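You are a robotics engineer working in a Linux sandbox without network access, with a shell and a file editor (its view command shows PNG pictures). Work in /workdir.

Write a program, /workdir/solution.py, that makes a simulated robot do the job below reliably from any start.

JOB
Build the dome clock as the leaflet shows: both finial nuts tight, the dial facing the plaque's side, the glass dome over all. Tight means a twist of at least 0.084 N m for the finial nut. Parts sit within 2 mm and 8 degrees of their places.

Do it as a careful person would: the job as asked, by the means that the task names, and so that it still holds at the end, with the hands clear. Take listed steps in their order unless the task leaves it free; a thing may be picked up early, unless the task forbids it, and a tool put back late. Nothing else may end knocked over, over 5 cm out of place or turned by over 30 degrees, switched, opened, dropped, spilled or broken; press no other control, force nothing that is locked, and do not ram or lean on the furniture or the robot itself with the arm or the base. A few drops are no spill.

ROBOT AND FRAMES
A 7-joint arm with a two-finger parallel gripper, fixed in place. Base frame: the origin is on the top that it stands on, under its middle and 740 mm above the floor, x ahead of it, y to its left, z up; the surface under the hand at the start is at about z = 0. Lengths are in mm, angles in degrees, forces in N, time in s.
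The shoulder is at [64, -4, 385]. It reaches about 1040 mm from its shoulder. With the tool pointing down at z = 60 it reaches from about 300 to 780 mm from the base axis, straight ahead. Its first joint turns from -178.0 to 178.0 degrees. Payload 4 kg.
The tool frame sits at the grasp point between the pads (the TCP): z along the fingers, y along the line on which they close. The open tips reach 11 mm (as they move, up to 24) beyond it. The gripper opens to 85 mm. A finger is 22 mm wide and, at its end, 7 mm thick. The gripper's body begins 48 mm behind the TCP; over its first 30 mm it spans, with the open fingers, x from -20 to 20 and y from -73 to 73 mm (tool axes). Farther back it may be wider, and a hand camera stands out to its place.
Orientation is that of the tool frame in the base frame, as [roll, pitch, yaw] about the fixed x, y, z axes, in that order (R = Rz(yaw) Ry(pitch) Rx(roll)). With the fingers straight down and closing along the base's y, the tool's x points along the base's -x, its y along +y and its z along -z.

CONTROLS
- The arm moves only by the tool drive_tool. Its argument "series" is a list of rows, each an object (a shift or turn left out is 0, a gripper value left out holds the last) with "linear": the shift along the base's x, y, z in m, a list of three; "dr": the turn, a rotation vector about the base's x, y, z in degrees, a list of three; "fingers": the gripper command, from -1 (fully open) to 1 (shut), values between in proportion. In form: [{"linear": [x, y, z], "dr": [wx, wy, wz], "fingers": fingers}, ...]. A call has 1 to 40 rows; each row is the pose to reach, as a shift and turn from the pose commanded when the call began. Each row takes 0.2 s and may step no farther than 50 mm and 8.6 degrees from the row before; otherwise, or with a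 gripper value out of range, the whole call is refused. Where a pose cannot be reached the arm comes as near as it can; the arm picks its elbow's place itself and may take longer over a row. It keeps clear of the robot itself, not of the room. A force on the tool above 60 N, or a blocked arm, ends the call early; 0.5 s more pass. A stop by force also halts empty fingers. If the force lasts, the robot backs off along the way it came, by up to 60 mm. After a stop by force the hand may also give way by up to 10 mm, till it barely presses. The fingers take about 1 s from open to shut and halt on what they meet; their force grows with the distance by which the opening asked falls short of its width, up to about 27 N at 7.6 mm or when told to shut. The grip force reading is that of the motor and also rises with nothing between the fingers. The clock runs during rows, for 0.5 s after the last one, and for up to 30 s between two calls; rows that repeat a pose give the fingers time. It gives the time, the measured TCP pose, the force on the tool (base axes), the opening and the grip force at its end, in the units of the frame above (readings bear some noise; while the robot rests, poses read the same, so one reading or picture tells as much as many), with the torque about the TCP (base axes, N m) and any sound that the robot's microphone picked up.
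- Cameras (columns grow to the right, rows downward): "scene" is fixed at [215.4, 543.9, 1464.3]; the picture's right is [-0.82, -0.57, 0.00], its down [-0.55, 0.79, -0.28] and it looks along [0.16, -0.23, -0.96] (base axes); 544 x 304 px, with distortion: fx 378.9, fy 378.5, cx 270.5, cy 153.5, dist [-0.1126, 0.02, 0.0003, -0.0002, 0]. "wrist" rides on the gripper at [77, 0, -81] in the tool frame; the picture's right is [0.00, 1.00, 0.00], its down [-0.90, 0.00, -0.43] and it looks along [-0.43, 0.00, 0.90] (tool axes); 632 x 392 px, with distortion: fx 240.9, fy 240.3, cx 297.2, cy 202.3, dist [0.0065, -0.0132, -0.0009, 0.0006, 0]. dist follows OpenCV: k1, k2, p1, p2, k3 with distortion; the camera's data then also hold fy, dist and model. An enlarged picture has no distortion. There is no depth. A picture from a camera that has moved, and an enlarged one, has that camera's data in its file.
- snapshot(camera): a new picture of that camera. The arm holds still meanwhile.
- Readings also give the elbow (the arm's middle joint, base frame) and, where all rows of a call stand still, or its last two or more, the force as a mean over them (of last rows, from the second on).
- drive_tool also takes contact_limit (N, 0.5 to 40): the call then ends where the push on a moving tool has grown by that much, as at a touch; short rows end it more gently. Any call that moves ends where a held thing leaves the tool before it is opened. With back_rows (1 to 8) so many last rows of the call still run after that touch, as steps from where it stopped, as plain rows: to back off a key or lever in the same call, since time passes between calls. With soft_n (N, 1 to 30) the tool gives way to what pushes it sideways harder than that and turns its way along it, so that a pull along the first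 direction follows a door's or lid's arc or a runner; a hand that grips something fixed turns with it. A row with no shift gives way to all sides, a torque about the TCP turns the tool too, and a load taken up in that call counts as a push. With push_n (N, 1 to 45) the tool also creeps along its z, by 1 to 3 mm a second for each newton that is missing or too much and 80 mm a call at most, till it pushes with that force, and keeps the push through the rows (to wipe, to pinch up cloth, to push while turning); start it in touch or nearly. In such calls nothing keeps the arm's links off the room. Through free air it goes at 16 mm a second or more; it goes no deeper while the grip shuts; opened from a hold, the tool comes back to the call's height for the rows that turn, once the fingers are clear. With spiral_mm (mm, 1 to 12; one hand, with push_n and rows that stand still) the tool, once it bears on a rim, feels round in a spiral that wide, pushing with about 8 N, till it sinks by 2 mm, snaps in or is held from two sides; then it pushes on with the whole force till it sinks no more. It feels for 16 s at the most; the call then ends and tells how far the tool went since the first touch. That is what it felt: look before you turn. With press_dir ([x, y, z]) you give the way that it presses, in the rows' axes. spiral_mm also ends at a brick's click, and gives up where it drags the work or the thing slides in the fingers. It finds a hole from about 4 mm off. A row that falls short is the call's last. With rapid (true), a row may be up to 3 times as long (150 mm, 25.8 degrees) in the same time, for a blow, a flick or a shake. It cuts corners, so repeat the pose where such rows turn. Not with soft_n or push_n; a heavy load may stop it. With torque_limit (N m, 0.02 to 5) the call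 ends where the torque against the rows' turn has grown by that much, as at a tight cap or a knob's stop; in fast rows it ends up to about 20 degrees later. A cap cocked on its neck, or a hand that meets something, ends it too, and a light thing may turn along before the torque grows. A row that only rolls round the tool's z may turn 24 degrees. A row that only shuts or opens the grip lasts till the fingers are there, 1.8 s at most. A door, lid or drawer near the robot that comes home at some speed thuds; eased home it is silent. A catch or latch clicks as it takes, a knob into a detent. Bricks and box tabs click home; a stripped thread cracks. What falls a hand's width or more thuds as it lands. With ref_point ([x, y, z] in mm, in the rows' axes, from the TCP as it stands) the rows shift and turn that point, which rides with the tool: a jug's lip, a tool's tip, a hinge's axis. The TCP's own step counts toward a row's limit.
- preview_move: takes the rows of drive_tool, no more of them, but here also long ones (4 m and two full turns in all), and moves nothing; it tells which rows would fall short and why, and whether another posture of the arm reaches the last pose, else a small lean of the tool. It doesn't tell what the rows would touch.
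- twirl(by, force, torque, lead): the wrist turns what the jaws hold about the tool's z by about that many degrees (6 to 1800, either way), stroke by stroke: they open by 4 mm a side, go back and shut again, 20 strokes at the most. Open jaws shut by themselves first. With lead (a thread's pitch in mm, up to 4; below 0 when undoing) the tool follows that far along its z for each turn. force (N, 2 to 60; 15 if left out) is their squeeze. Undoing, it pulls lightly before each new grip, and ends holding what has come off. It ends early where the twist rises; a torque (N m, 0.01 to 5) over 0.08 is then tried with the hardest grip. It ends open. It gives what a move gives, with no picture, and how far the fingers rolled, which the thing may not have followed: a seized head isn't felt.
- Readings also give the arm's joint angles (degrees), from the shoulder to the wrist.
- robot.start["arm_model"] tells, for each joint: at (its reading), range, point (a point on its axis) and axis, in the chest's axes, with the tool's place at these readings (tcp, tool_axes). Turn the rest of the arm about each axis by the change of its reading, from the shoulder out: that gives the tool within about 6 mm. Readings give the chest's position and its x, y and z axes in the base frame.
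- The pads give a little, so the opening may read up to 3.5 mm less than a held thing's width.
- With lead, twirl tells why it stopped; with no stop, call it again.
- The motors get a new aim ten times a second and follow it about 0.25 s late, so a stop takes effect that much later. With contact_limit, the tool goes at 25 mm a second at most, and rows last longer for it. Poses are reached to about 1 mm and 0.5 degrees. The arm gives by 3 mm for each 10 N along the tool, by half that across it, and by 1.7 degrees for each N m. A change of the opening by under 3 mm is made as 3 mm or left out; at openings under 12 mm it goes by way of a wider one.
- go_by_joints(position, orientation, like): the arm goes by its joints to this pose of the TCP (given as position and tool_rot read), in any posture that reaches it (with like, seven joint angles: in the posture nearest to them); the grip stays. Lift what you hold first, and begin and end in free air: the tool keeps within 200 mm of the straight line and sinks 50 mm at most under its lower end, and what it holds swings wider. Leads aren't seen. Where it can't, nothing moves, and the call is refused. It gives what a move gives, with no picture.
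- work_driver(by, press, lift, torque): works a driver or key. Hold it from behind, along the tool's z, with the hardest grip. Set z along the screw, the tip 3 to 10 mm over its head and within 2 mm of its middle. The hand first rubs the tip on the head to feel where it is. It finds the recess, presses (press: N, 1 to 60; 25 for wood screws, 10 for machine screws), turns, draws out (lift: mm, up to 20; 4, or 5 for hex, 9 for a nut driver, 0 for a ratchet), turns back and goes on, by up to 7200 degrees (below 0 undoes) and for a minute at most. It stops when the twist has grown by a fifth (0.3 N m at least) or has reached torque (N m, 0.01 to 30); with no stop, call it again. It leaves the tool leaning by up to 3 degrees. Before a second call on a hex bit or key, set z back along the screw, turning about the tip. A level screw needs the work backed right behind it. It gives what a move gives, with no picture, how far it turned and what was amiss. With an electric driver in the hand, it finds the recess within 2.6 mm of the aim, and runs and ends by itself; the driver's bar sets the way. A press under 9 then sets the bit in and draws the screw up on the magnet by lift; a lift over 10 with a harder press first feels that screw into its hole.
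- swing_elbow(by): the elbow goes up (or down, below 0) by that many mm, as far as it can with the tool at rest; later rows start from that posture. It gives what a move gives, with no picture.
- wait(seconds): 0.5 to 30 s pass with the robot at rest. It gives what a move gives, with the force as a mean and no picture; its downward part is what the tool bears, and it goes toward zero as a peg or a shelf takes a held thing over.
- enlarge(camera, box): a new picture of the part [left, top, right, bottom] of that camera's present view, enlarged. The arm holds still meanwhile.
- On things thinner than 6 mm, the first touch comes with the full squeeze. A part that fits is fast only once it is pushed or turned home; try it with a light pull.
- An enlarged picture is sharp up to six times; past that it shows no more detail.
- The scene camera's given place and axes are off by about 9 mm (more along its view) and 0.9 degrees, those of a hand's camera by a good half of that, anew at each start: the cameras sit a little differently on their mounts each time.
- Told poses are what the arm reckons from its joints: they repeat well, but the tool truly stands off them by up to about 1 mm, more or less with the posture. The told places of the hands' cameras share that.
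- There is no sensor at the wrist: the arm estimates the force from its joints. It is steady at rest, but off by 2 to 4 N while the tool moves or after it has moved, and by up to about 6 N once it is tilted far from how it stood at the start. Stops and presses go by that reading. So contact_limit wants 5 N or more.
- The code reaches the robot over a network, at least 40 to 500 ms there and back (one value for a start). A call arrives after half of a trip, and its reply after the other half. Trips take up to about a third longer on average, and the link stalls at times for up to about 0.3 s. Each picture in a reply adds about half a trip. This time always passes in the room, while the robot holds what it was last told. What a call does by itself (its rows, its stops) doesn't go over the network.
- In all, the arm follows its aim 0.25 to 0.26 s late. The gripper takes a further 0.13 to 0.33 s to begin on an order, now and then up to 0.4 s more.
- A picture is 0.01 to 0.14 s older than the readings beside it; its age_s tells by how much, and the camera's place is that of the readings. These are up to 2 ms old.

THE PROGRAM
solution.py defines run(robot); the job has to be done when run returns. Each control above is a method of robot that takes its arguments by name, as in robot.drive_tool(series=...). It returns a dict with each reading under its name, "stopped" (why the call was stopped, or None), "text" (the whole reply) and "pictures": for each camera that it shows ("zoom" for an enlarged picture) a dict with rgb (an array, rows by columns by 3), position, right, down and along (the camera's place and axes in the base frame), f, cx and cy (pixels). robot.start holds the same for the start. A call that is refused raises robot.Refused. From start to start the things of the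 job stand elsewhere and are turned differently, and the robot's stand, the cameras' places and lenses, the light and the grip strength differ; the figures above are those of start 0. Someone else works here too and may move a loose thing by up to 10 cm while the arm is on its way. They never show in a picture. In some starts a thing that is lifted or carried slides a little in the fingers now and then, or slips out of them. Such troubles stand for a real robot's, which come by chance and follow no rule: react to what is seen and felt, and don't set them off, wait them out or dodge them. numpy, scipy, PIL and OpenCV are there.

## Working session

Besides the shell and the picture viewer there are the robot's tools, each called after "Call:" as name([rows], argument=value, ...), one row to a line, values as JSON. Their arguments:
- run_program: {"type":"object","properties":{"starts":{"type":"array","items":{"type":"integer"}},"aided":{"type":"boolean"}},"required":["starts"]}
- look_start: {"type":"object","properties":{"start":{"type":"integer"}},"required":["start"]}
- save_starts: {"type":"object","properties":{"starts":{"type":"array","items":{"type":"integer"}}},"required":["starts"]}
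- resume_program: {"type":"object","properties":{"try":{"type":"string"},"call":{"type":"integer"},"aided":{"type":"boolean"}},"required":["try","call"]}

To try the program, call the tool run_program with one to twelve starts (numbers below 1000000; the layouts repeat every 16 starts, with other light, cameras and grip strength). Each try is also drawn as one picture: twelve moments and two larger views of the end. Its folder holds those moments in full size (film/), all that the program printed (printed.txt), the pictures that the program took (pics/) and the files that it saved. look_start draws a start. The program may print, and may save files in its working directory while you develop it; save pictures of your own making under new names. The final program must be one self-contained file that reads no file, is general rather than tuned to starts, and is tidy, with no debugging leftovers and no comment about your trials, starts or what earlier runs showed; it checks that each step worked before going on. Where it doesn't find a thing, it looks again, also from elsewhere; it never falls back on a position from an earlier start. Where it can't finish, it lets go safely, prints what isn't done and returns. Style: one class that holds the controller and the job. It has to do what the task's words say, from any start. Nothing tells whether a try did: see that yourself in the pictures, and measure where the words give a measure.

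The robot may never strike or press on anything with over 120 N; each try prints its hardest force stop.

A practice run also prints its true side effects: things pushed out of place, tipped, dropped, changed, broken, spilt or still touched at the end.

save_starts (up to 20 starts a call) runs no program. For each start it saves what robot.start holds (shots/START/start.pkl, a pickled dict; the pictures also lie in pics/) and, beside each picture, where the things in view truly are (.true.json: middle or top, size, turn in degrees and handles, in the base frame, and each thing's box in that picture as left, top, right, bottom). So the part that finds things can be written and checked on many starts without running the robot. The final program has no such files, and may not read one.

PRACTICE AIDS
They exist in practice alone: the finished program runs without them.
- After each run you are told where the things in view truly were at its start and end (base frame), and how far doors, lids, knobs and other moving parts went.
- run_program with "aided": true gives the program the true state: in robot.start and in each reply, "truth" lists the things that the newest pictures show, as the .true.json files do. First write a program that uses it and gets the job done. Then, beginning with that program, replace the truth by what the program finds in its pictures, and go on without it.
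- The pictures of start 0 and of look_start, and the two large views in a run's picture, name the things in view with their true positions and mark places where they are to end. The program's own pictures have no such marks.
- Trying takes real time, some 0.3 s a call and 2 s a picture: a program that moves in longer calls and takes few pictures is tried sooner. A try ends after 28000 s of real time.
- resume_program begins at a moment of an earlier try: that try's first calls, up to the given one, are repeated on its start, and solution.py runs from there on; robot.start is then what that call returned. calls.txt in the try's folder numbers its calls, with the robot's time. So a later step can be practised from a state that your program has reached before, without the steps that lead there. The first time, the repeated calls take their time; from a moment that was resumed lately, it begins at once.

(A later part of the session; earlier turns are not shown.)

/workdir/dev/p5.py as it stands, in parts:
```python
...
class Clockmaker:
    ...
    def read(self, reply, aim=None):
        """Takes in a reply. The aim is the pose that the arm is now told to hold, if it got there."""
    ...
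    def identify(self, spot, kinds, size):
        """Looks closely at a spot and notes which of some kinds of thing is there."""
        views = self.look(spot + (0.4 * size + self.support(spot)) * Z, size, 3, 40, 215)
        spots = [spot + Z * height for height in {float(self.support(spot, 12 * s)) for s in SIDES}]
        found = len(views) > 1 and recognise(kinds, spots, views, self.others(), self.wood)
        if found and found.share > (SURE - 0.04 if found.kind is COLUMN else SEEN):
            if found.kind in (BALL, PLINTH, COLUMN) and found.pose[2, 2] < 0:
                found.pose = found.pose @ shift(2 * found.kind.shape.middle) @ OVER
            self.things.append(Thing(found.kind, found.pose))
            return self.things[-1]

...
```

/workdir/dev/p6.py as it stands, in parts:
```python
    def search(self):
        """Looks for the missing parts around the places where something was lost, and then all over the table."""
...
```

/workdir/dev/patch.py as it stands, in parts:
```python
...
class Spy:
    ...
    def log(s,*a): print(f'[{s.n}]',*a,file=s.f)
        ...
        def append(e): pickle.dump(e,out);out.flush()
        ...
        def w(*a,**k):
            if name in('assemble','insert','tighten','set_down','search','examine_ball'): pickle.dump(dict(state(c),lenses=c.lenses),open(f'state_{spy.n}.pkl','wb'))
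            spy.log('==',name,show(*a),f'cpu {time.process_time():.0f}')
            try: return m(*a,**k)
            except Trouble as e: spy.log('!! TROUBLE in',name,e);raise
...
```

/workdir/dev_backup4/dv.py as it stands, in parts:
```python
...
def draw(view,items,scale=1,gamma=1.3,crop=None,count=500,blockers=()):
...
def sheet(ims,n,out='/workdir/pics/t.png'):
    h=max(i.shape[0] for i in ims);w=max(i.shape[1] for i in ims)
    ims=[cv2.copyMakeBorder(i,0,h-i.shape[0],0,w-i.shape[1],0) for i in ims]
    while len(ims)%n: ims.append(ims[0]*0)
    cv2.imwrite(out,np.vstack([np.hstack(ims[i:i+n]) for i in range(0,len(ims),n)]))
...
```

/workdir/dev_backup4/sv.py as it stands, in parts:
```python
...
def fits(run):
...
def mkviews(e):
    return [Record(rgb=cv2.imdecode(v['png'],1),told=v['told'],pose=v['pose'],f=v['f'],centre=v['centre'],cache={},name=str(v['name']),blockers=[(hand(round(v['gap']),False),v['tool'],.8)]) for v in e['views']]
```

Call:
run_program(starts=[130,132,135,137,141,142], aided=true)

```text
start 130: the program ran to its end; ended at 1767 s after 1082 calls; force stops 0; side effects: none; picture: runs/028_start130/film.png
truly, at the start (base frame, mm): dome clock base middle [306.0, 370.0, 50.0], turned -166.0 degrees; guard cup middle [164.0, 508.0, 7.0], turned 140.0 degrees; pendulum carrier middle [122.0, 569.0, 29.0], turned -112.0 degrees; pendulum ball middle [447.0, 681.0, 17.0], turned -103.0 degrees; pendulum ball middle [126.0, 321.0, 8.0], turned -37.0 degrees; pendulum ball middle [398.0, 507.0, 17.0], turned 57.0 degrees; pendulum ball middle [161.0, 709.0, 8.0], turned -39.0 degrees; column plinth middle [195.0, 421.0, 5.0], turned 115.0 degrees; fluted column middle [424.0, 644.0, 37.0], turned -98.0 degrees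; column plinth middle [443.0, 409.0, 5.0], turned 11.0 degrees; fluted column middle [413.0, 570.0, 37.0], turned -98.0 degrees; clock platform middle [284.0, 186.0, 25.0], turned -89.0 degrees; dome clock movement middle [427.0, 318.0, 27.0], turned 98.0 degrees; dial crest middle [344.0, 143.0, 27.0], turned -89.0 degrees; glass dome middle [327.0, -8.0, 89.0], turned 160.0 degrees; finial nut middle [152.0, 219.0, 7.0], turned -165.0 degrees
truly, at the end (base frame, mm): dome clock base middle [306.0, 370.0, 50.0], turned -166.0 degrees; guard cup middle [164.0, 508.0, 7.0], turned 140.0 degrees; pendulum carrier middle [40.0, 579.0, 29.0], turned -30.0 degrees; pendulum ball middle [447.0, 681.0, 17.0], turned -103.0 degrees; pendulum ball middle [126.0, 321.0, 8.0], turned -37.0 degrees; pendulum ball middle [398.0, 508.0, 17.0], turned 57.0 degrees; pendulum ball middle [161.0, 709.0, 8.0], turned -39.0 degrees; column plinth middle [195.0, 421.0, 5.0], turned 115.0 degrees; fluted column middle [21.0, 440.0, 28.0], turned -30.0 degrees; column plinth middle [443.0, 409.0, 5.0], turned 11.0 degrees; fluted column middle [414.0, 570.0, 37.0], turned -98.0 degrees; clock platform middle [480.0, -120.0, 6.0], turned 180.0 degrees; dome clock movement middle [400.0, 300.0, 27.0], turned 90.0 degrees; dial crest middle [110.0, 436.0, 12.0], turned 21.0 degrees; glass dome middle [340.0, 140.0, 103.0], turned 159.0 degrees; finial nut middle [152.0, 219.0, 7.0], turned -165.0 degrees
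fluted column True
platform True
movement True
crest True
pendulum carrier True
glass dome False
MB 253 calls 1082 cpu 132

start 132: the program ran to its end; ended at 1901 s after 1048 calls; force stops 0; side effects: none; picture: runs/028_start132/film.png
truly, at the start (base frame, mm): dome clock base middle [532.0, 75.0, 50.0], turned 42.0 degrees; guard cup middle [820.0, 252.0, 7.0], turned -10.0 degrees; pendulum carrier middle [488.0, 311.0, 29.0], turned 64.0 degrees; pendulum ball middle [428.0, 189.0, 8.0], turned 170.0 degrees; pendulum ball middle [512.0, 215.0, 8.0], turned 100.0 degrees; pendulum ball middle [801.0, 261.0, 8.0], turned -174.0 degrees; pendulum ball middle [660.0, 206.0, 17.0], turned -30.0 degrees; column plinth middle [594.0, 251.0, 14.0], turned -126.0 degrees; fluted column middle [744.0, 191.0, 37.0], turned -136.0 degrees; column plinth middle [621.0, 15.0, 5.0], turned -27.0 degrees; fluted column middle [690.0, 139.0, 37.0], turned -136.0 degrees; clock platform middle [377.0, -22.0, 25.0], turned -136.0 degrees; dome clock movement middle [406.0, 145.0, 27.0], turned -35.0 degrees; dial crest middle [387.0, -96.0, 27.0], turned -136.0 degrees; glass dome middle [216.0, -156.0, 89.0], turned -118.0 degrees; finial nut middle [287.0, 164.0, 7.0], turned -66.0 degrees
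truly, at the end (base frame, mm): dome clock base middle [532.0, 75.0, 50.0], turned 42.0 degrees; guard cup middle [820.0, 252.0, 7.0], turned -10.0 degrees; pendulum carrier middle [459.0, 320.0, 29.0], turned 60.0 degrees; pendulum ball middle [406.0, 219.0, 8.0], turned -138.0 degrees; pendulum ball middle [512.0, 215.0, 8.0], turned 100.0 degrees; pendulum ball middle [801.0, 261.0, 8.0], turned -174.0 degrees; pendulum ball middle [379.0, -280.0, 8.0], turned -95.0 degrees; column plinth middle [594.0, 251.0, 14.0], turned -126.0 degrees; fluted column middle [280.0, -379.0, 28.0], turned -170.0 degrees; column plinth middle [621.0, 15.0, 5.0], turned -27.0 degrees; fluted column middle [690.0, 139.0, 37.0], turned -136.0 degrees; clock platform middle [360.0, 360.0, 6.0], turned -80.0 degrees; dome clock movement middle [479.0, 149.0, 24.0], turned -148.0 degrees; dial crest middle [614.0, 187.0, 19.0], turned 6.0 degrees; glass dome middle [277.0, 279.0, 89.0], turned -51.0 degrees; finial nut middle [287.0, 164.0, 7.0], turned -66.0 degrees
fluted column True
platform True
movement False
crest False
pendulum carrier True
glass dome True
MB 246 calls 1048 cpu 257

start 135: the program ran to its end; ended at 3164 s after 1789 calls; force stops 0; side effects: none; picture: runs/028_start135/film.png
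truly, at the start (base frame, mm): dome clock base middle [473.0, 149.0, 50.0], turned -134.0 degrees; guard cup middle [716.0, 288.0, 16.0], turned -80.0 degrees; pendulum carrier middle [517.0, 480.0, 29.0], turned 50.0 degrees; pendulum ball middle [571.0, 274.0, 17.0], turned -88.0 degrees; pendulum ball middle [499.0, 422.0, 8.0], turned -160.0 degrees; pendulum ball middle [658.0, 391.0, 8.0], turned 50.0 degrees; pendulum ball middle [303.0, 265.0, 8.0], turned -170.0 degrees; column plinth middle [648.0, 430.0, 5.0], turned 144.0 degrees; fluted column middle [668.0, 272.0, 37.0], turned -135.0 degrees; column plinth middle [749.0, 203.0, 5.0], turned -153.0 degrees; fluted column middle [615.0, 219.0, 37.0], turned -135.0 degrees; clock platform middle [305.0, 49.0, 25.0], turned -136.0 degrees; dome clock movement middle [172.0, 259.0, 27.0], turned 43.0 degrees; dial crest middle [315.0, -25.0, 27.0], turned -136.0 degrees; glass dome middle [196.0, -125.0, 89.0], turned 152.0 degrees; finial nut middle [310.0, 196.0, 7.0], turned -108.0 degrees
truly, at the end (base frame, mm): dome clock base middle [473.0, 149.0, 50.0], turned -134.0 degrees; guard cup middle [716.0, 288.0, 16.0], turned -80.0 degrees; pendulum carrier middle [380.0, 280.0, 29.0], turned -180.0 degrees; pendulum ball middle [571.0, 274.0, 17.0], turned -88.0 degrees; pendulum ball middle [499.0, 422.0, 8.0], turned -160.0 degrees; pendulum ball middle [658.0, 391.0, 8.0], turned 50.0 degrees; column plinth middle [648.0, 430.0, 5.0], turned 144.0 degrees; fluted column middle [320.0, 381.0, 28.0], turned 156.0 degrees; column plinth middle [749.0, 203.0, 5.0], turned -153.0 degrees; fluted column middle [615.0, 219.0, 37.0], turned -135.0 degrees; clock platform middle [220.0, -340.0,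 6.0], turned -40.0 degrees; dome clock movement middle [380.0, 501.0, 27.0], turned 50.0 degrees; glass dome middle [257.0, -46.0, 95.0], turned 152.0 degrees; finial nut middle [527.0, 49.0, 7.0], turned 132.0 degrees; movement parts board middle [325.0, 27.0, 11.0], turned -136.0 degrees; leaflet middle [639.0, -35.0, 133.0], turned -137.0 degrees
fluted column True
platform True
movement True
crest False
pendulum carrier True
glass dome False
MB 253 calls 1789 cpu 198

start 137: the program ran to its end; ended at 1842 s after 961 calls; force stops 0; side effects: none; picture: runs/028_start137/film.png
truly, at the start (base frame, mm): dome clock base middle [465.0, 194.0, 50.0], turned -137.0 degrees; guard cup middle [288.0, 357.0, 7.0], turned -43.0 degrees; pendulum carrier middle [642.0, 220.0, 27.0], turned -55.0 degrees; pendulum ball middle [524.0, 484.0, 8.0], turned -21.0 degrees; pendulum ball middle [351.0, 232.0, 8.0], turned -20.0 degrees; pendulum ball middle [605.0, 104.0, 8.0], turned 68.0 degrees; pendulum ball middle [483.0, 296.0, 8.0], turned -118.0 degrees; column plinth middle [577.0, 155.0, 5.0], turned -160.0 degrees; fluted column middle [730.0, 357.0, 37.0], turned -128.0 degrees; column plinth middle [734.0, 397.0, 14.0], turned 158.0 degrees; fluted column middle [684.0, 298.0, 37.0], turned -128.0 degrees; clock platform middle [333.0, 98.0, 25.0], turned -137.0 degrees; dome clock movement middle [442.0, -51.0, 15.0], turned 105.0 degrees; dial crest middle [342.0, 24.0, 27.0], turned -137.0 degrees; glass dome middle [251.0, -114.0, 89.0], turned 92.0 degrees; finial nut middle [367.0, 281.0, 7.0], turned 63.0 degrees
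truly, at the end (base frame, mm): dome clock base middle [465.0, 194.0, 50.0], turned -137.0 degrees; guard cup middle [288.0, 357.0, 7.0], turned -43.0 degrees; pendulum carrier middle [299.0, 441.0, 29.0], turned -40.0 degrees; pendulum ball middle [524.0, 484.0, 8.0], turned -21.0 degrees; pendulum ball middle [351.0, 232.0, 8.0], turned -20.0 degrees; pendulum ball middle [605.0, 104.0, 8.0], turned 68.0 degrees; pendulum ball middle [483.0, 296.0, 8.0], turned -118.0 degrees; column plinth middle [577.0, 155.0, 5.0], turned -160.0 degrees; fluted column middle [467.0, 435.0, 6.0], turned -76.0 degrees; column plinth middle [734.0, 397.0, 14.0], turned 158.0 degrees; fluted column middle [684.0, 298.0, 37.0], turned -128.0 degrees; clock platform middle [344.0, 90.0, 21.0], turned -137.0 degrees; dome clock movement middle [398.0, 261.0, 24.0], turned -164.0 degrees; dial crest middle [419.0, 133.0, 15.0], turned 60.0 degrees; glass dome middle [301.0, -243.0, 89.0], turned 68.0 degrees; finial nut middle [522.0, 76.0, 7.0], turned 126.0 degrees
fluted column True
platform False
movement False
crest False
pendulum carrier True
glass dome True
MB 250 calls 961 cpu 314

start 141: the program ran to its end; ended at 2038 s after 1200 calls; force stops 0; side effects: none; picture: runs/028_start141/film.png
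truly, at the start (base frame, mm): dome clock base middle [470.0, 214.0, 50.0], turned -4.0 degrees; guard cup middle [367.0, -43.0, 7.0], turned 6.0 degrees; pendulum carrier middle [506.0, 324.0, 29.0], turned -94.0 degrees; pendulum ball middle [294.0, 234.0, 17.0], turned 86.0 degrees; pendulum ball middle [272.0, 321.0, 8.0], turned 53.0 degrees; pendulum ball middle [468.0, 107.0, 8.0], turned -162.0 degrees; column plinth middle [513.0, 7.0, 5.0], turned 45.0 degrees; fluted column middle [235.0, 280.0, 37.0], turned 0.0 degrees; column plinth middle [241.0, 458.0, 5.0], turned 127.0 degrees; fluted column middle [310.0, 280.0, 37.0], turned 0.0 degrees; clock platform middle [667.0, 171.0, 25.0], turned 2.0 degrees; dome clock movement middle [665.0, -18.0, 27.0], turned -13.0 degrees; dial crest middle [710.0, 232.0, 27.0], turned 2.0 degrees; glass dome middle [824.0, 207.0, 89.0], turned 8.0 degrees; finial nut middle [454.0, 5.0, 7.0], turned 18.0 degrees; finial nut middle [812.0, 378.0, 7.0], turned 93.0 degrees
truly, at the end (base frame, mm): dome clock base middle [469.0, 214.0, 50.0], turned -4.0 degrees; guard cup middle [367.0, -43.0, 7.0], turned 6.0 degrees; pendulum carrier middle [100.0, 379.0, 29.0], turned 40.0 degrees; pendulum ball middle [468.0, 107.0, 8.0], turned -162.0 degrees; column plinth middle [513.0, 7.0, 5.0], turned 45.0 degrees; fluted column middle [501.0, -100.0, 28.0], turned -60.0 degrees; fluted column middle [310.0, 280.0, 37.0], turned 0.0 degrees; clock platform middle [429.0, 285.0, 5.0], turned 16.0 degrees; dome clock movement middle [621.0, -19.0, 27.0], turned -30.0 degrees; dial crest middle [564.0, 271.0, 2.0], turned 1.0 degrees; glass dome middle [641.0, 210.0, 103.0], turned 7.0 degrees; finial nut middle [454.0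, 5.0, 7.0], turned 18.0 degrees; finial nut middle [812.0, 378.0, 7.0], turned 93.0 degrees; movement parts board middle [666.0, 201.0, 11.0], turned 2.0 degrees; leaflet middle [501.0, 471.0, 133.0], turned 0.0 degrees
fluted column True
platform False
movement True
crest False
pendulum carrier True
glass dome False
MB 253 calls 1200 cpu 157

start 142: the program ran to its end; ended at 1339 s after 860 calls; force stops 0; side effects: none; picture: runs/028_start142/film.png
truly, at the start (base frame, mm): dome clock base middle [569.0, 95.0, 50.0], turned -164.0 degrees; guard cup middle [414.0, 230.0, 7.0], turned 52.0 degrees; pendulum carrier middle [359.0, 173.0, 29.0], turned -88.0 degrees; pendulum ball middle [554.0, 396.0, 8.0], turned -121.0 degrees; pendulum ball middle [602.0, 344.0, 17.0], turned 83.0 degrees; pendulum ball middle [492.0, 273.0, 8.0], turned 74.0 degrees; pendulum ball middle [615.0, -34.0, 8.0], turned -153.0 degrees; column plinth middle [844.0, 244.0, 5.0], turned -66.0 degrees; fluted column middle [773.0, 245.0, 37.0], turned -142.0 degrees; column plinth middle [803.0, 300.0, 9.0], turned -99.0 degrees; fluted column middle [714.0, 199.0, 37.0], turned -142.0 degrees; clock platform middle [392.0, 18.0, 25.0], turned -135.0 degrees; dome clock movement middle [375.0, -172.0, 27.0], turned -125.0 degrees; dial crest middle [404.0, -56.0, 27.0], turned -135.0 degrees; glass dome middle [251.0, -135.0, 89.0], turned -120.0 degrees; finial nut middle [285.0, 113.0, 7.0], turned -48.0 degrees
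truly, at the end (base frame, mm): dome clock base middle [569.0, 95.0, 50.0], turned -164.0 degrees; guard cup middle [414.0, 230.0, 7.0], turned 52.0 degrees; pendulum carrier middle [441.0, 461.0, 29.0], turned 40.0 degrees; pendulum ball middle [554.0, 396.0, 8.0], turned -121.0 degrees; pendulum ball middle [602.0, 344.0, 17.0], turned 83.0 degrees; pendulum ball middle [492.0, 273.0, 8.0], turned 74.0 degrees; pendulum ball middle [615.0, -34.0, 8.0], turned -153.0 degrees; column plinth middle [844.0, 244.0, 5.0], turned -66.0 degrees; fluted column middle [341.0, 360.0, 28.0], turned -123.0 degrees; column plinth middle [803.0, 300.0, 9.0], turned -99.0 degrees; fluted column middle [714.0, 199.0, 37.0], turned -142.0 degrees; clock platform middle [387.0, 63.0, 15.0], turned -137.0 degrees; dome clock movement middle [300.0, -341.0, 27.0], turned -170.0 degrees; dial crest middle [494.0, 35.0, 7.0], turned -176.0 degrees; glass dome middle [349.0, -77.0, 96.0], turned -121.0 degrees; finial nut middle [285.0, 113.0, 7.0], turned -48.0 degrees
fluted column True
platform False
movement True
crest False
pendulum carrier True
glass dome False
MB 249 calls 860 cpu 116
```

```bash
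cd /workdir; for s in 130 132 135 137 141 142; do echo "=== $s"; grep 'DROPTEST' runs/028_start$s/log.txt | grep -v 'fetched\|column\|carrier' | sed 's/DROPTEST //; s/array//g; s/\.0//g; s/  */ /g' | cut -c1-150; done
```

```text
=== 130
[360] drop platform [280.8 244.97 558]
[386] searched [(([281., 273., 12.]), 3)] platform [([281, 272, 17], 3)]
[441] drop platform [467.76 -50.62 32.5 ]
[468] searched [(([463., -40., 0.]), 0)] platform [([464, -41, 6], 0)]
[500] RESULT platform True
[515] mishap a move was stopped: stopped in row 7: the held thing left the tool; the commanded pose is now the measured one
[516] mishap the movement slipped out of the fingers
[541] searched [(([424., 318., 1.]), 0)] movement [([426, 318, 27], 0)]
[560] drop movement [409.22 293.63 36.32]
[587] searched [(([407., 295., 1.]), 0)] movement [([410, 295, 27], 0)]
[607] drop movement [414.99 282.94 37.91]
[633] searched [(([404., 292., 0.]), 0)] movement [([407, 291, 27], 0)]
[670] RESULT movement True
[689] drop crest [316.23 212.13 65.39]
[714] searched [(([313., 291., 6.]), 0)] crest [([313, 287, 12], 144)]
[755] RESULT crest True
[849] drop glass dome [334.7 141.37 79.14]
[920] searched [] glass dome [([340, 140, 103], 6)]
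[974] mishap no glass dome was found
[974] searched [] glass dome [([340, 140, 103], 6)]
[1028] mishap no glass dome was found
[1028] searched [] glass dome [([340, 140, 103], 6)]
[1082] mishap no glass dome was found
[1082] RESULT glass dome False
=== 132
[340] drop platform [376.74 17.12 41.79]
[369] searched [(([389., 22., 9.]), 0)] platform [([389, 22, 15], 0)]
[386] mishap the platform slipped out of the fingers
[411] searched [(([390., 21., 9.]), 0)] platform [([389, 22, 15], 0)]
[432] drop platform [3777 499 57.45]
[461] searched [(([395., 53., 9.]), 0)] platform [([394, 53, 15], 0)]
[499] RESULT platform True
[515] drop movement [441.42 173.1 59.21]
[540] searched [(([468., 173., 24.]), 90)] movement [([479, 149, 24], 90)]
[549] mishap the pendulum ball is no longer where it was
[574] searched [(([468., 173., 24.]), 90)] movement [([479, 149, 24], 90)]
[574] mishap the hand cannot get at the movement
[574] searched [(([468., 173., 24.]), 90)] movement [([479, 149, 24], 90)]
[574] mishap the hand cannot get at the movement
[574] RESULT movement False
[591] drop crest [ 377.12 -104.18 40.18]
[617] searched [(([378., -85., 12.]), 90)] crest [([373, -80, 11], 90)]
[685] mishap there is no clear way for the arm
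[704] searched [(([615., 193., 22.]), 129)] crest [([614, 187, 19], 127)]
[737] mishap the hand cannot get at the crest
[737] searched [(([615., 193., 22.]), 129)] crest [([614, 187, 19], 127)]
[737] mishap the hand cannot get at the crest
[737] RESULT crest False
[877] drop glass dome [3832 -87.96 75.29]
[946] searched [(([381., -74., 0.]), 0)] glass dome [([380, -74, 98], 0)]
[957] mishap the glass dome is no longer where it was
[1026] searched [(([381., -74., 0.]), 0)] glass dome [([380, -74, 98], 0)]
[1048] RESULT glass dome True
=== 135
[507] drop platform [331.41 84.65 32.47]
[536] searched [(([346., 92., 13.]), 12)] platform [([347, 93, 18], 12)]
[552] mishap the platform is not seen in the fingers
[574] searched [(([ 209., -345., 0.]), 1)] platform [([209, -346, 6], 0)]
[594] drop platform [398.62 102 76.17]
[620] searched [(([401., 18., 9.]), 0)] platform [([401, 18, 15], 0)]
[637] mishap the platform slipped out of the fingers
[665] searched [(([ 379., -125., 1.]), 2)] platform [([380, -125, 6], 0)]
[699] RESULT platform True
[718] drop movement [227.62 241.31 42.88]
[746] searched [(([247., 242., 0.]), 1)] movement [([248, 241, 27], 0)]
[762] drop movement [315.56 228.4 44.12]
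[787] searched [(([326., 225., 0.]), 1)] movement [([327, 224, 27], 0)]
[820] RESULT movement True
[838] drop crest [314.1 11.19 48.54]
[867] searched [(([362., 52., 13.]), 8)] crest [([361, 55, 21], 145)]
[876] mishap the crest is no longer where it was
[992] searched [] crest [([361, 55, 21], 145)]
[1288] mishap no crest was found
[1288] searched [] crest [([172, 337, 12], 144)]
[1363] mishap no crest was found
[1363] RESULT crest False
[1541] drop glass dome [252.76 -46.64 60.81]
[1626] searched [] glass dome [([257, -46, 95], 8)]
[1680] mishap no glass dome was found
[1680] searched [] glass dome [([257, -46, 95], 8)]
[1735] mishap no glass dome was found
[1735] searched [] glass dome [([257, -46, 95], 8)]
[1789] mishap no glass dome was found
[1789] RESULT glass dome False
=== 137
[338] drop platform [332.37 97.11 41.44]
[367] searched [(([341., 91., 17.]), 34)] platform [([344, 89, 21], 34)]
[367] mishap the hand cannot get at the platform
[367] searched [(([341., 91., 17.]), 34)] platform [([344, 89, 21], 34)]
[367] mishap the hand cannot get at the platform
[367] searched [(([341., 91., 17.]), 34)] platform [([344, 89, 21], 34)]
[367] mishap the hand cannot get at the platform
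[367] RESULT platform False
[462] drop movement [428.56 335.68 65.44]
[488] searched [(([421., 403., 16.]), 87)] movement [([394, 409, 15], 87)]
[536] drop movement [375.62 323.19 55.68]
[562] searched [(([393., 288., 24.]), 90)] movement [([398, 261, 24], 90)]
[571] mishap the finial nut is no longer where it was
[600] searched [(([393., 288., 24.]), 90)] movement [([398, 261, 24], 90)]
[637] mishap the hand cannot get at the movement
[637] searched [(([393., 288., 24.]), 90)] movement [([398, 261, 24], 90)]
[637] mishap the hand cannot get at the movement
[637] RESULT movement False
[654] drop crest [375.92 100.52 68.96]
[686] searched [(([422., 132., 22.]), 145)] crest [([419, 133, 15], 161)]
[686] mishap the hand cannot get at the crest
[686] searched [(([422., 132., 22.]), 145)] crest [([419, 133, 15], 161)]
[686] mishap the hand cannot get at the crest
[686] searched [(([422., 132., 22.]), 145)] crest [([419, 133, 15], 161)]
[686] mishap the hand cannot get at the crest
[686] RESULT crest False
[783] drop glass dome [3752 38.42 67.59]
[852] searched [(([378., 12., 0.]), 0)] glass dome [([377, 13, 98], 0)]
[869] mishap the glass dome slipped out of the fingers
[937] searched [(([373., 10., 0.]), 0)] glass dome [([373, 12, 98], 0)]
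[961] RESULT glass dome True
=== 141
[276] mishap there is no clear way for the arm
[392] drop platform [603.57 1704 58.7 ]
[419] searched [(([585., 170., 9.]), 10)] platform [([584, 170, 13], 10)]
[474] drop platform [2191 3456 57.95]
[502] searched [(([232., 340., 6.]), 9)] platform [([231, 341, 10], 8)]
[558] mishap the platform slipped out of the fingers
[585] searched [(([430., 282., 11.]), 150)] platform [([429, 285, 5], 148)]
[585] mishap the hand cannot get at the platform
[585] searched [(([430., 282., 11.]), 150)] platform [([429, 285, 5], 148)]
[585] mishap the hand cannot get at the platform
[585] RESULT platform False
[602] drop movement [582.93 160.88 70.59]
[629] searched [(([556., 122., 17.]), 87)] movement [([529, 125, 15], 87)]
[678] drop movement [549.89 801 59.56]
[703] searched [(([543., 92., 1.]), 1)] movement [([542, 91, 27], 0)]
[737] RESULT movement True
[753] drop crest [574.98 293. 106.66]
[780] searched [(([564., 277., 3.]), 90)] crest [([564, 271, 2], 90)]
[813] mishap the hand cannot get at the crest
[813] searched [(([564., 277., 3.]), 90)] crest [([564, 271, 2], 90)]
[813] mishap the hand cannot get at the crest
[813] searched [(([564., 277., 3.]), 90)] crest [([564, 271, 2], 90)]
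[813] mishap the hand cannot get at the crest
[813] RESULT crest False
[965] drop glass dome [646.84 2031 771]
[1035] searched [] glass dome [([641, 210, 103], 6)]
[1090] mishap no glass dome was found
[1090] searched [] glass dome [([641, 210, 103], 6)]
[1145] mishap no glass dome was found
[1145] searched [] glass dome [([641, 210, 103], 6)]
[1200] mishap no glass dome was found
[1200] RESULT glass dome False
=== 142
[335] drop platform [389.98 46.7 53.14]
[362] searched [(([387., 63., 9.]), 0)] platform [([387, 63, 15], 0)]
[362] mishap the hand cannot get at the platform
[362] searched [(([387., 63., 9.]), 0)] platform [([387, 63, 15], 0)]
[362] mishap the hand cannot get at the platform
[362] searched [(([387., 63., 9.]), 0)] platform [([387, 63, 15], 0)]
[362] mishap the hand cannot get at the platform
[362] RESULT platform False
[379] drop movement [ 444.48 -116.34 40.42]
[406] searched [(([ 447., -113., 9.]), 0)] movement [([446, -112, 36], 0)]
[423] drop movement [482.56 -46.14 54.6 ]
[451] searched [(([490., -34., 9.]), 0)] movement [([489, -32, 36], 0)]
[484] RESULT movement True
[500] drop crest [482.14 1.63 621]
[528] searched [(([495., 29., 9.]), 103)] crest [([494, 35, 7], 104)]
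[528] mishap the hand cannot get at the crest
[528] searched [(([495., 29., 9.]), 103)] crest [([494, 35, 7], 104)]
[528] mishap the hand cannot get at the crest
[528] searched [(([495., 29., 9.]), 103)] crest [([494, 35, 7], 104)]
[528] mishap the hand cannot get at the crest
[528] RESULT crest False
[626] drop glass dome [346.82 -744 52.78]
[695] searched [] glass dome [([349, -77, 96], 8)]
[750] mishap no glass dome was found
[750] searched [] glass dome [([349, -77, 96], 8)]
[805] mishap no glass dome was found
[805] searched [] glass dome [([349, -77, 96], 8)]
[860] mishap no glass dome was found
[860] RESULT glass dome False
```

```bash
cd /workdir; cat > /tmp/a.py <<'E'
exec(open('/workdir/dev/sv.py').read())
ims=[]
for s,n in((130,714),(132,540),(132,704),(135,867),(137,367),(137,562),(137,686),(141,585),(141,780),(142,362),(142,528),(135,536)):
    L=fits(f'028_start{s}');e=[e for e in L if e['who']=='recognise' and e['n']<=n and e['kind']][-1]
    v=mkviews(e)[0];v.name=f'{s} {n}';ims.append(cv2.resize(draw(v,[(KN[e['kind']].shape,e['pose'])],1,count=200),None,fx=.75,fy=.75,interpolation=cv2.INTER_AREA))
sheet(ims,4)
E
python3 /tmp/a.py; for s in 130 132 135 137 141 142; do grep -h 'recognise.*\(crest\|platform\)' runs/028_start$s/log.txt | sed 's/\[[0-9, ]*\] \(cr\|pl\)/\1/' | paste -sd' ' | sed 's/recognise//g; s/  */ /g'; done
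```

```text
[386] platform [281.05 273.06 17.98] tilt 3 share 0.67 [424] platform [ 480.97 -120.28 6.67] tilt 1 share 0.69 [468] platform [463.45 -40.31 6.4 ] tilt 0 share 0.67 [500] platform [ 480.1 -119.46 6.57] tilt 1 share 0.75 [714] crest [312.78 290.91 12.91] tilt 0 share 0.32 [755] crest [109.34 435.35 13.15] tilt 10 share 0.31
[369] platform [389.36 21.63 15.36] tilt 0 share 0.71 [411] platform [389.91 21.46 15.36] tilt 0 share 0.70 [461] platform [394.72 52.79 15.27] tilt 0 share 0.69 [499] platform [360.34 360.11 6.37] tilt 0 share 0.72 [617] crest [373.15 -80.71 11.57] tilt 90 share 0.55 [651] crest [608.98 198.52 23.44] tilt 90 share 0.54 [704] crest [613.95 187.85 17.57] tilt 129 share 0.33
[536] platform [346.63 92.69 18.56] tilt 12 share 0.58 [574] platform [ 208.5 -345.46 6.3 ] tilt 1 share 0.53 [620] platform [401.23 18.07 14.99] tilt 0 share 0.56 [665] platform [ 379.28 -124.79 6.51] tilt 2 share 0.55 [699] platform [ 219.98 -339.72 6.37] tilt 2 share 0.55 [867] crest [361.86 52.99 19.91] tilt 8 share 0.25 [902] crest [361.35 52.17 20.98] tilt 11 share 0.22 [981] crest [308.73 161.32 2.35] tilt 67 share 0.20 [992] crest [360.33 52.76 20.22] tilt 6 share 0.13 [1058] crest [306.99 163.23 4.66] tilt 63 share 0.19 [1069] crest [360.86 54.38 20.99] tilt 145 share 0.42 [1134] crest [173.86 337.58 11.26] tilt 161 share 0.22 [1200] crest [172.27 336.42 12.67] tilt 6 share 0.16 [1276] crest [175.6 337.43 10.6 ] tilt 174 share 0.14 [1351] crest [173.2 338.86 12.45] tilt 0 share 0.15
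[367] platform [343.2 88.67 21.4 ] tilt 34 share 0.74 [686] crest [418.34 133.94 16.46] tilt 145 share 0.33
[419] platform [583.86 169.55 14.61] tilt 10 share 0.61 [456] platform [100.73 381.32 7.22] tilt 0 share 0.63 [502] platform [231.71 341.07 11.7 ] tilt 9 share 0.63 [541] platform [540.94 79.19 7.39] tilt 2 share 0.54 [585] platform [428.78 284.4 6.23] tilt 150 share 0.72 [780] crest [563.73 270.15 3.39] tilt 90 share 0.51
[362] platform [386.55 63.16 14.98] tilt 0 share 0.74 [528] crest [493.74 35.49 7.85] tilt 103 share 0.51
```

View /workdir/pics/t.png

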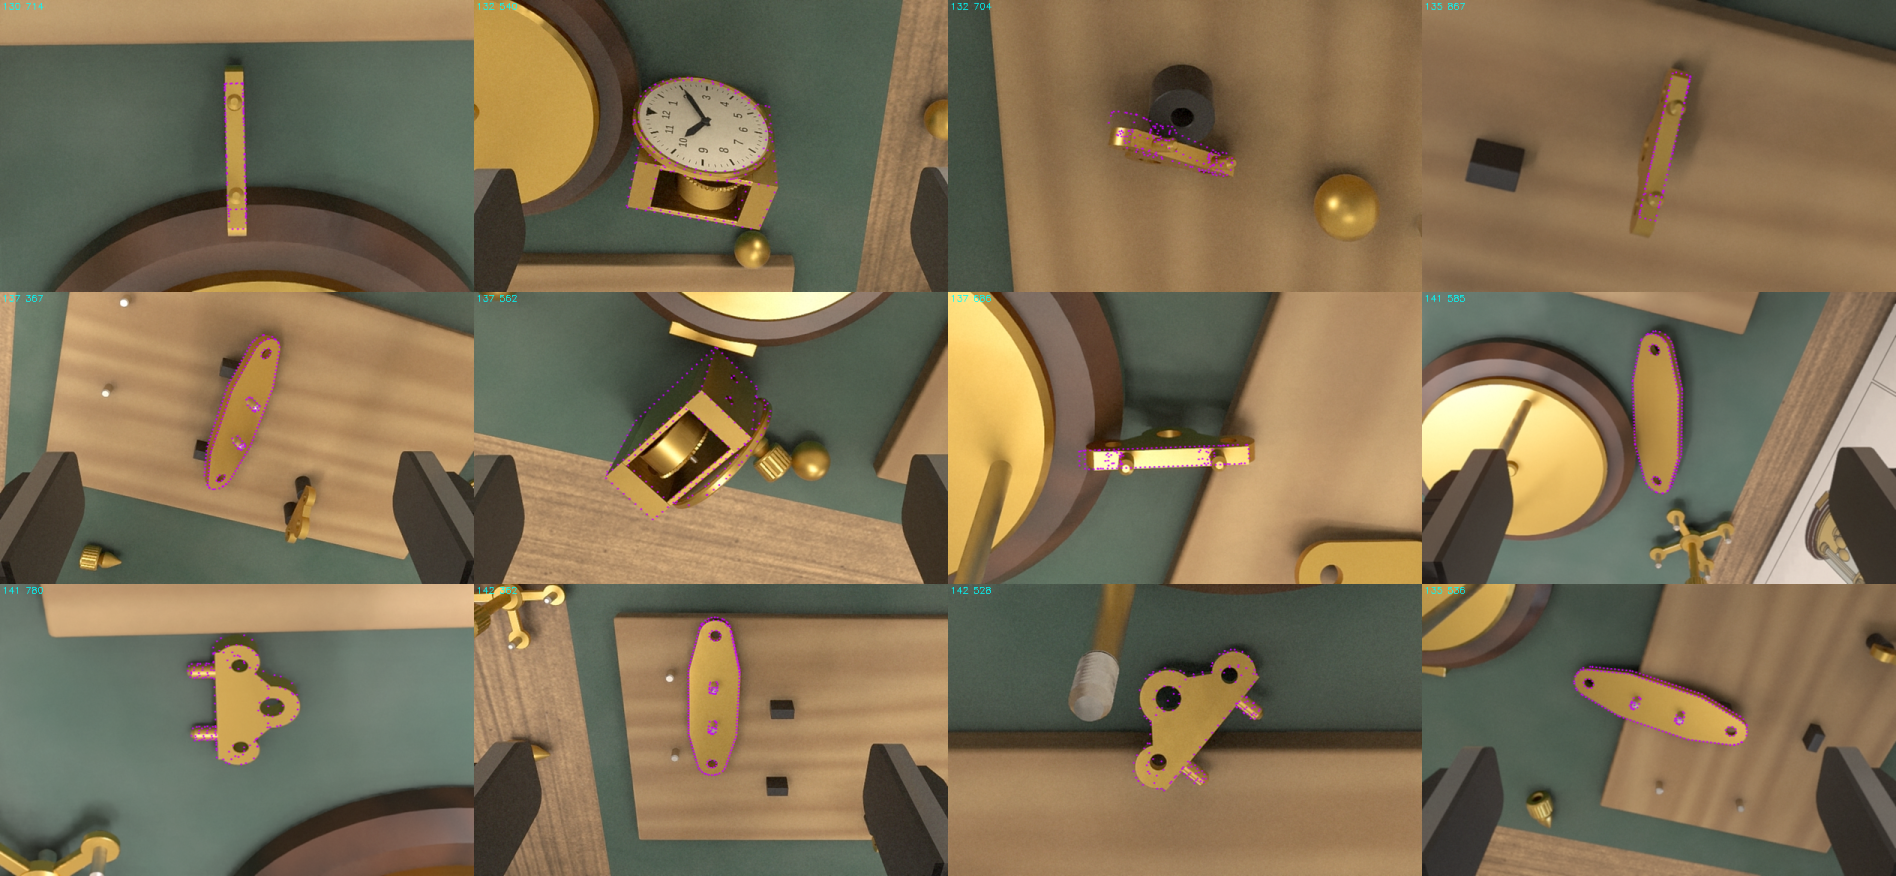

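```bash
cd /workdir; dev/lg 028_start132 617 690 . 170 | grep -v 'go_by' | tail -62; dev/lg 028_start132 369 386 . 170 | tail -9;  dev/lg 028_start135 536 552 . 170 | grep -v go_by| tail -12; dev/lg 028_start135 620 637 . 170 | tail -9; dev/lg 028_start141 541 558 . 170 | tail -9
```

```text
[621] . drive 3 [374 -82 74] [179 -0 135] F [0 -0 -1] g 47 q [-15 42 0 130 0 8 151]
[622] . drive 4 [406 -50 73] [179 -0 135] F [-1 -0 -1] g 47 q [-9 43 0 125 -2 12 146]
[624] . drive 4 [374 -82 73] [179 -0 135] F [-0 0 -1] g 47 q [-16 42 -1 130 1 8 149]
[625] . drive 3 [374 -81 58] [179 -0 135] F [-2 0 -1] g 47 q [-16 45 -1 130 1 6 149]
[626] fit refit crest [623 626] d [ 0.36 0.31 -0.21] w [-0 -0.81 0.13] share 0.58 len 177
[627] . drive 5 L7} [374 -81 48] [179 0 135] F [-1 0 -0] g 47 q [-15 47 0 130 2 2 149]
[628] . drive 8 L7} [374 -81 33] [179 0 135] F [-2 0 -0] g 47 q [-15 50 0 130 2 0 148]
[629] . drive 5 [374 -81 30] [179 0 135] F [-0 0 -1] g 47 q [-15 50 0 130 2 -1 148]
[630] . drive 1 [374 -81 31] [179 0 135] F [-1 -0 1] g 38 q [-14 50 0 130 2 0 148]
[631] . drive 8 [374 -81 52] [179 0 135] F [0 0 -1] g 38 q [-15 46 0 130 2 3 148]
[632] fit settle crest [632] d [0.14 0.73 0.05] w [-0.05 0.19 0.15] share 0.51 len 139
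[632] == set_down cpu 210
[633] . drive 7 [374 -81 153] [179 0 135] F [0 0 0] g 38 q [-17 29 -3 129 4 22 146]
[634] NEWPOS dial crest [608. 199. 113.] tilt 90 nearest old 378 tool [375. -82. 153.]
[635] . drive 5 [610 197 60] [-180 0 159] F [0 0 -0] g 38 q [19 60 -1 75 1 44 139]
[636] . drive 10 L7} [611 197 45] [-179 0 159] F [0 1 1] g 38 q [19 62 -1 75 2 43 139]
[637] NEWPOS dial crest [608. 199. 23.] tilt 90 nearest old 90 tool [611. 198. 45.]
[637] . drive 1 [611 197 45] [-180 0 159] F [0 1 1] g 51 q [19 62 -1 75 2 43 139]
[638] . drive 8 [611 197 70] [-180 0 159] F [-0 0 -2] g 51 q [19 59 0 75 0 46 140]
[639] . drive 1 [611 197 70] [-179 0 159] F [-0 0 -2] g 85 q [19 59 0 75 0 46 140]
[640] . drive 4 [611 198 95] [-180 0 159] F [-0 1 -0] g 85 q [19 57 -1 75 1 48 140]
[642] . drive 3 [565 210 129] [180 -0 164] F [-0 -0 -2] g 85 q [23 50 1 84 -1 46 143]
[646] . drive 3 [642 231 129] [179 -0 45] F [-0 1 -0] g 85 q [21 58 0 63 0 58 23]
[650] . drive 3 [641 145 120] [-179 10 -59] F [-1 0 -0] g 85 q [10 58 1 67 -12 59 -62]
[651] recognise [643 647 651] crest [608.98 198.52 23.44] tilt 90 share 0.54
[651] == pick crest [615.28 196.07 23 ] tilt 90 c49 pitch25 hold[ 2.11 0. 23.97] gap47 lean65/0 cpu 216
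[652] . drive 1 [640 145 120] [-179 10 -60] F [-0 0 -0] g 47 q [10 58 1 67 -12 59 -62]
[653] . drive 4 [640 145 144] [-179 10 -60] F [0 -0 -1] g 47 q [10 56 1 66 -12 62 -63]
[656] . drive 6 [593 204 56] [-179 -64 -21] F [-0 -0 -0] g 47 q [49 74 2 105 -70 -63 0]
[657] . drive 3 [594 204 71] [-179 -64 -21] F [-0 0 -3] g 47 q [49 72 2 106 -71 -63 1]
[658] . drive 4 [578 162 71] [-179 -64 -21] F [1 0 -0] g 47 q [48 72 3 114 -65 -64 -7]
[660] . drive 4 [594 204 71] [-179 -64 -21] F [0 1 -0] g 47 q [49 72 2 106 -71 -63 1]
[661] . drive 3 [594 203 56] [-179 -64 -21] F [0 -1 -0] g 47 q [49 74 2 105 -70 -63 0]
[662] fit refit crest [659 662] d [-0.81 -0.49 0.26] w [-0.11 -0.92 0.11] share 0.54 len 95
[663] . drive 5 L7} [593 204 46] [-179 -65 -21] F [0 -0 0] g 47 q [50 76 2 104 -70 -64 0]
[664] . drive 8 L7} [593 204 31] [-179 -65 -21] F [0 -2 -1] g 47 q [50 78 2 103 -70 -64 -1]
[665] . drive 1 [593 204 31] [-179 -65 -21] F [1 -1 -1] g 38 q [50 78 2 103 -70 -64 -1]
[666] . drive 8 [593 203 53] [-179 -65 -21] F [0 -0 -2] g 38 q [50 75 2 105 -71 -64 0]
[667] fit settle crest [667] d [0.28 0.17 0.21] w [-0 -0.16 0.22] share 0.52 len 157
[667] DROPTEST fetched crest [([608 199 45] 90)]
[667] == set_down cpu 217
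[668] . drive 5 [593 204 103] [-179 -65 -21] F [0 -0 -1] g 38 q [50 68 2 109 -72 -62 3]
[670] SETBACK
[671] SETBACK
[671] DETOUR 3 19 16
[675] SETBACK
[675] DETOUR 3 1 16
[678] SETBACK
[678] DETOUR 3 13 16
[679] . drive 6 [665 290 278] [167 -34 55] F [-0 -0 -0] g 38 q [30 36 12 94 -41 20 63]
[682] SETBACK
[682] DETOUR 3 1 16
[685] SETBACK
[685] !! TROUBLE in set_down there is no clear way for the arm
[685] DROPTEST mishap there is no clear way for the arm
[685] == recover cpu 221
[685] == set_down cpu 221
[687] . drive 3 [610 192 62] [-179 -23 100] F [0 0 1] g 38 q [6 62 -2 77 -31 47 116]
[688] . drive 10 L7} [610 191 47] [-179 -23 100] F [0 0 1] g 38 q [5 64 -3 77 -31 46 117]
[689] NEWPOS dial crest [614. 187. 19.] tilt 127 nearest old 14 tool [610. 192. 48.]
[689] . drive 1 [610 191 47] [-179 -23 100] F [0 0 1] g 51 q [5 64 -3 77 -31 46 117]
[690] . drive 8 [610 191 72] [-179 -23 100] F [0 -0 -1] g 51 q [6 61 -1 77 -31 48 116]
[382] . drive 5 [394 25 32] [179 -0 45] F [-0 1 -1] g 35 q [4 50 0 128 -1 2 42]
[383] . drive 1 [395 25 33] [179 -0 45] F [-0 1 0] g 25 q [4 50 0 128 -1 2 42]
[384] . drive 8 [394 26 53] [179 -0 45] F [-0 0 -1] g 25 q [4 46 0 128 -1 5 42]
[385] fit settle platform [385] d [0.01 1.24 0.32] w [-0.04 -0.12 -0.09] share 0.68 len 162
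[385] DROPTEST fetched platform [([389 21 35] 0)]
[386] . drive 4 [394 26 79] [179 -0 45] F [-1 0 -2] g 0 q [4 42 0 128 -1 10 42] STOP row 4: the held thing left the tool
[386] DROPTEST mishap the platform slipped out of the fingers
[386] == recover cpu 60
[386] == search cpu 60
[545] . drive 4 [350 95 77] [-178 11 45] F [-1 -0 1] g 34 q [20 44 -2 122 11 25 13]
[546] . drive 3 [349 95 62] [-178 12 45] F [-1 0 0] g 34 q [21 47 -1 122 12 23 12]
[547] fit refit platform [544 547] d [ 0.75 -0.07 0.23] w [ 1.07 0.98 -0.45] share 0.63 len 189
[548] . drive 4 L7} [351 94 53] [-177 12 45] F [-1 -0 0] g 34 q [19 48 -2 121 11 23 14]
[549] . drive 8 L7} [351 94 37] [-177 12 45] F [-1 -0 0] g 34 q [19 51 -2 121 12 21 13]
[550] . drive 1 [351 95 38] [-177 12 45] F [-1 0 3] g 24 q [19 51 -2 121 12 21 13]
[551] . drive 8 [350 94 59] [-177 12 45] F [-2 0 -1] g 4 q [19 47 -2 121 11 24 14]
[552] fit settle platform [552] d [-0.13 0.62 0.01] w [-0.03 -0.19 0.15] share 0.14 len 23
[552] !! TROUBLE in pick the platform is not seen in the fingers
[552] DROPTEST mishap the platform is not seen in the fingers
[552] == recover cpu 88
[552] == set_down cpu 88
[634] . drive 8 [400 17 53] [179 0 -63] F [-1 0 -1] g 25 q [3 46 0 127 -1 7 -65]
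[635] fit settle platform [635] d [-0.35 -0.19 0.22] w [ 0.04 -0.19 0 ] share 0.53 len 132
[635] DROPTEST fetched platform [([401 18 36] 0)]
[635] == set_down cpu 98
[636] . drive 4 [401 18 79] [179 0 -63] F [-2 -0 -1] g 25 q [3 42 0 127 -2 11 -65]
[637] . go_by 0 [388 -134 73] [179 0 -121] F [-2 -0 -1] g 0 q [-22 44 1 124 -5 13 -95] STOP the held thing left the tool
[637] !! TROUBLE in set_down the platform slipped out of the fingers
[637] DROPTEST mishap the platform slipped out of the fingers
[637] == recover cpu 99
[556] fit settle platform [556] d [-0.07 1.76 -0. ] w [-0.12 0.42 0.11] share 0.66 len 176
[556] DROPTEST fetched platform [([540 79 27] 0)]
[556] == set_down cpu 92
[557] . drive 6 [540 78 145] [-179 0 -20] F [0 -0 -0] g 25 q [8 42 -1 98 0 39 -30]
[558] . go_by 0 [421 268 142] [179 0 -35] F [0 -2 1] g 0 q [36 40 -1 105 1 36 -73] STOP the held thing left the tool
[558] !! TROUBLE in set_down the platform slipped out of the fingers
[558] DROPTEST mishap the platform slipped out of the fingers
[558] == recover cpu 93
[558] == search cpu 93
```

```bash
cd /workdir; awk -F'[][]' '$2>=668 && $2<=685' runs/028_start132/log.txt | grep -v 'off aim' | cut -c1-260; cat > dev/t47.py <<'E'
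import re,glob,numpy as np,os
np.set_printoptions(suppress=True,precision=1,linewidth=170)
for d in sorted(glob.glob('/workdir/runs/02[678]_start*')):
    L=open(d+'/log.txt').read().split('\n');ev=[];picks=0;first=True;touched=False
    for i,l in enumerate(L):
        if '== pick' in l: picks+=1;first=True;touched=False
        if 'STOP' in l and 'force' in l: touched=True
        m=re.search(r'\[(\d+)\]\s+fit settle (.*?) \[\d+\] d \[(.*?)\] w \[(.*?)\] share ([\d.]+)',l)
        if m and not (i and 'fit settle' in L[i-1] and L[i-1].startswith(f'[{m[1]}]')):
            dd=np.array(m[3].split(),float);w=np.array(m[4].split(),float)
            if not touched and (abs(dd[2])>1.0 or abs(dd[0])>1.6 or abs(w[1])>3.5 or float(m[5])<.3): ev.append(f"{m[1]}{'*'*first} {m[2].split()[-1]} {dd} {w[1]:.0f} {m[5]}")
            first=False
        if 'TROUBLE' in l and 'slipped' in l and 'TROUBLE' not in L[i-1]: ev.append('OUT '+l.split(']')[0][1:]+' '+l.split(' slipped')[0].split()[-1])
    print(os.path.basename(d),picks,' | '.join(ev).replace('  ',' '))
E
python3 dev/t47.py
```

```text
[668]  . drive 5  [593.1, 204.3, 103.7] [-179.8, -65.6, -21.5] F [0.0, -0.3, -1.5] g 38.1 q [50, 68, 2, 109, -72, -62, 3] t 1275.1
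[669]  . go_by 0  [577.9, 158.1, 60.1] [164.5, -37.4, -8.0] F [0.2, 0.2, -0.8] g 38.1 q [36, 59, -1, 107, -87, -38, 42] t 1278.0
[670] go_by_joints REFUSED it found no way there; nothing moved
[670]   SETBACK
[671] go_by_joints REFUSED it found no way there; nothing moved
[671]   SETBACK
[671]   DETOUR 3 19 16
[672]  . go_by 0  [652.3, 292.3, 200.4] [149.2, -33.9, 62.4] F [-1.0, -0.2, -1.4] g 38.1 q [32, 43, 0, 106, -41, -17, 66] t 1282.6
[673]  . go_by 0  [632.0, 279.4, 318.7] [137.1, 3.4, 119.9] F [-0.2, -1.5, -1.6] g 38.1 q [25, 28, -1, 105, 0, 4, 96] t 1286.0
[674]  . go_by 0  [642.5, 267.6, 200.7] [154.4, -28.1, 67.3] F [-0.5, -0.2, 1.0] g 38.1 q [27, 40, 1, 104, -36, -3, 71] t 1289.3
[675] go_by_joints REFUSED it found no way there; nothing moved
[675]   SETBACK
[675]   DETOUR 3 1 16
[676]  . go_by 0  [678.7, 230.1, 314.4] [148.1, -7.8, 98.1] F [-0.9, 2.3, -0.7] g 38.1 q [20, 32, 0, 89, 0, 26, 76] t 1292.4
[677]  . go_by 0  [665.0, 290.0, 203.0] [167.0, -34.0, 55.1] F [0.5, -1.7, 0.2] g 38.1 q [22, 43, -2, 97, -46, 7, 73] t 1295.6
[678] go_by_joints REFUSED it found no way there; nothing moved
[678]   SETBACK
[678]   DETOUR 3 13 16
[679]  . drive 6  [665.2, 290.3, 278.5] [167.0, -34.0, 55.1] F [-0.1, -0.2, -0.1] g 38.1 q [30, 36, 12, 94, -41, 20, 63] t 1297.9
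[680]  . go_by 0  [732.5, 260.8, 325.6] [139.5, -13.9, 95.7] F [0.5, -0.9, 0.2] g 38.1 q [21, 36, 0, 87, -1, 15, 71] t 1300.8
[681]  . go_by 0  [692.2, 283.4, 200.6] [164.2, -35.7, 52.2] F [0.2, -0.2, -1.4] g 38.1 q [23, 45, -1, 95, -43, 2, 66] t 1303.8
[682] go_by_joints REFUSED it found no way there; nothing moved
[682]   SETBACK
[682]   DETOUR 3 1 16
[683]  . go_by 0  [755.3, 320.4, 280.1] [133.4, 18.0, 131.3] F [0.2, 0.2, -1.6] g 38.1 q [24, 44, -1, 86, -2, 0, 117] t 1307.9
[684]  . go_by 0  [701.6, 278.2, 170.0] [147.2, -24.1, 76.8] F [-0.3, 0.0, -0.7] g 38.1 q [25, 49, 0, 95, -45, -5, 91] t 1311.3
[685] go_by_joints REFUSED it found no way there; nothing moved
[685]   SETBACK
[685] !! TROUBLE in set_down there is no clear way for the arm
[685] DROPTEST mishap there is no clear way for the arm
[685] == recover  cpu 221
[685] == set_down  cpu 221
026_start100 37 OUT 349 ball | OUT 1259 nut | OUT 1411 crest | OUT 1452 dome | OUT 1626 crest
026_start101 27 OUT 1093 nut
026_start105 27 
026_start107 30 1145* column [ 0.  0.3 -0.2] 1 0.29 | 1174* column [ 0.1 0.3 -0.1] 0 0.29 | 1521* nut [-1.1 0.6 0.1] -3 0.29
026_start108 3 
026_start110 24 OUT 314 carrier | OUT 561 ball | OUT 841 ball | OUT 919 ball
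026_start97 27 OUT 1069 plinth | OUT 1307 nut | 1590* nut [0.2 0.2 0.2] -0 0.22 | 1717 nut [ 0.1 -0.2 -0.2] 1 0.27
026_start98 25 OUT 1286 nut
027_start112 29 465 ball [-0.1 -0.2 -1.6] 0 0.78 | OUT 714 ball | 1087 ball [ 0.2 0.3 -1.1] 0 0.79
027_start115 30 OUT 883 ball | OUT 1199 plinth
027_start118 17 OUT 731 ball | OUT 973 column
027_start119 23 820* column [-0.3 0.3 0.1] -1 0.26 | OUT 1030 nut
027_start120 25 1022 column [ 0. -0.3 -0. ] 0 0.28
027_start122 23 
027_start125 24 1050* nut [ 0.1 -0.2 0.2] 0 0.23
027_start127 26 OUT 222 cup | OUT 1100 nut
028_start130 16 OUT 516 movement
028_start132 19 OUT 803 carrier | 1040* dome [0.5 0.1 0.2] 0 0.24
028_start135 23 261* column [ 0.2 0.4 -1.2] 2 0.62 | 368* column [0.4 0.1 0.7] 1 0.23 | 405* column [ 0.7 -0.  0.2] 1 0.20 | 552* platform [-0.1 0.6 0. ] -0 0.14 | OUT 637 platform
028_start137 17 868* dome [-1.  0. -0.2] -0 0.28 | OUT 869 dome | 953* dome [ 0.1 0.2 -0.2] 0 0.24
028_start141 19 520* platform [0.2 0.7 0.1] -0 0.25 | OUT 558 platform | OUT 877 carrier
028_start142 11 
```

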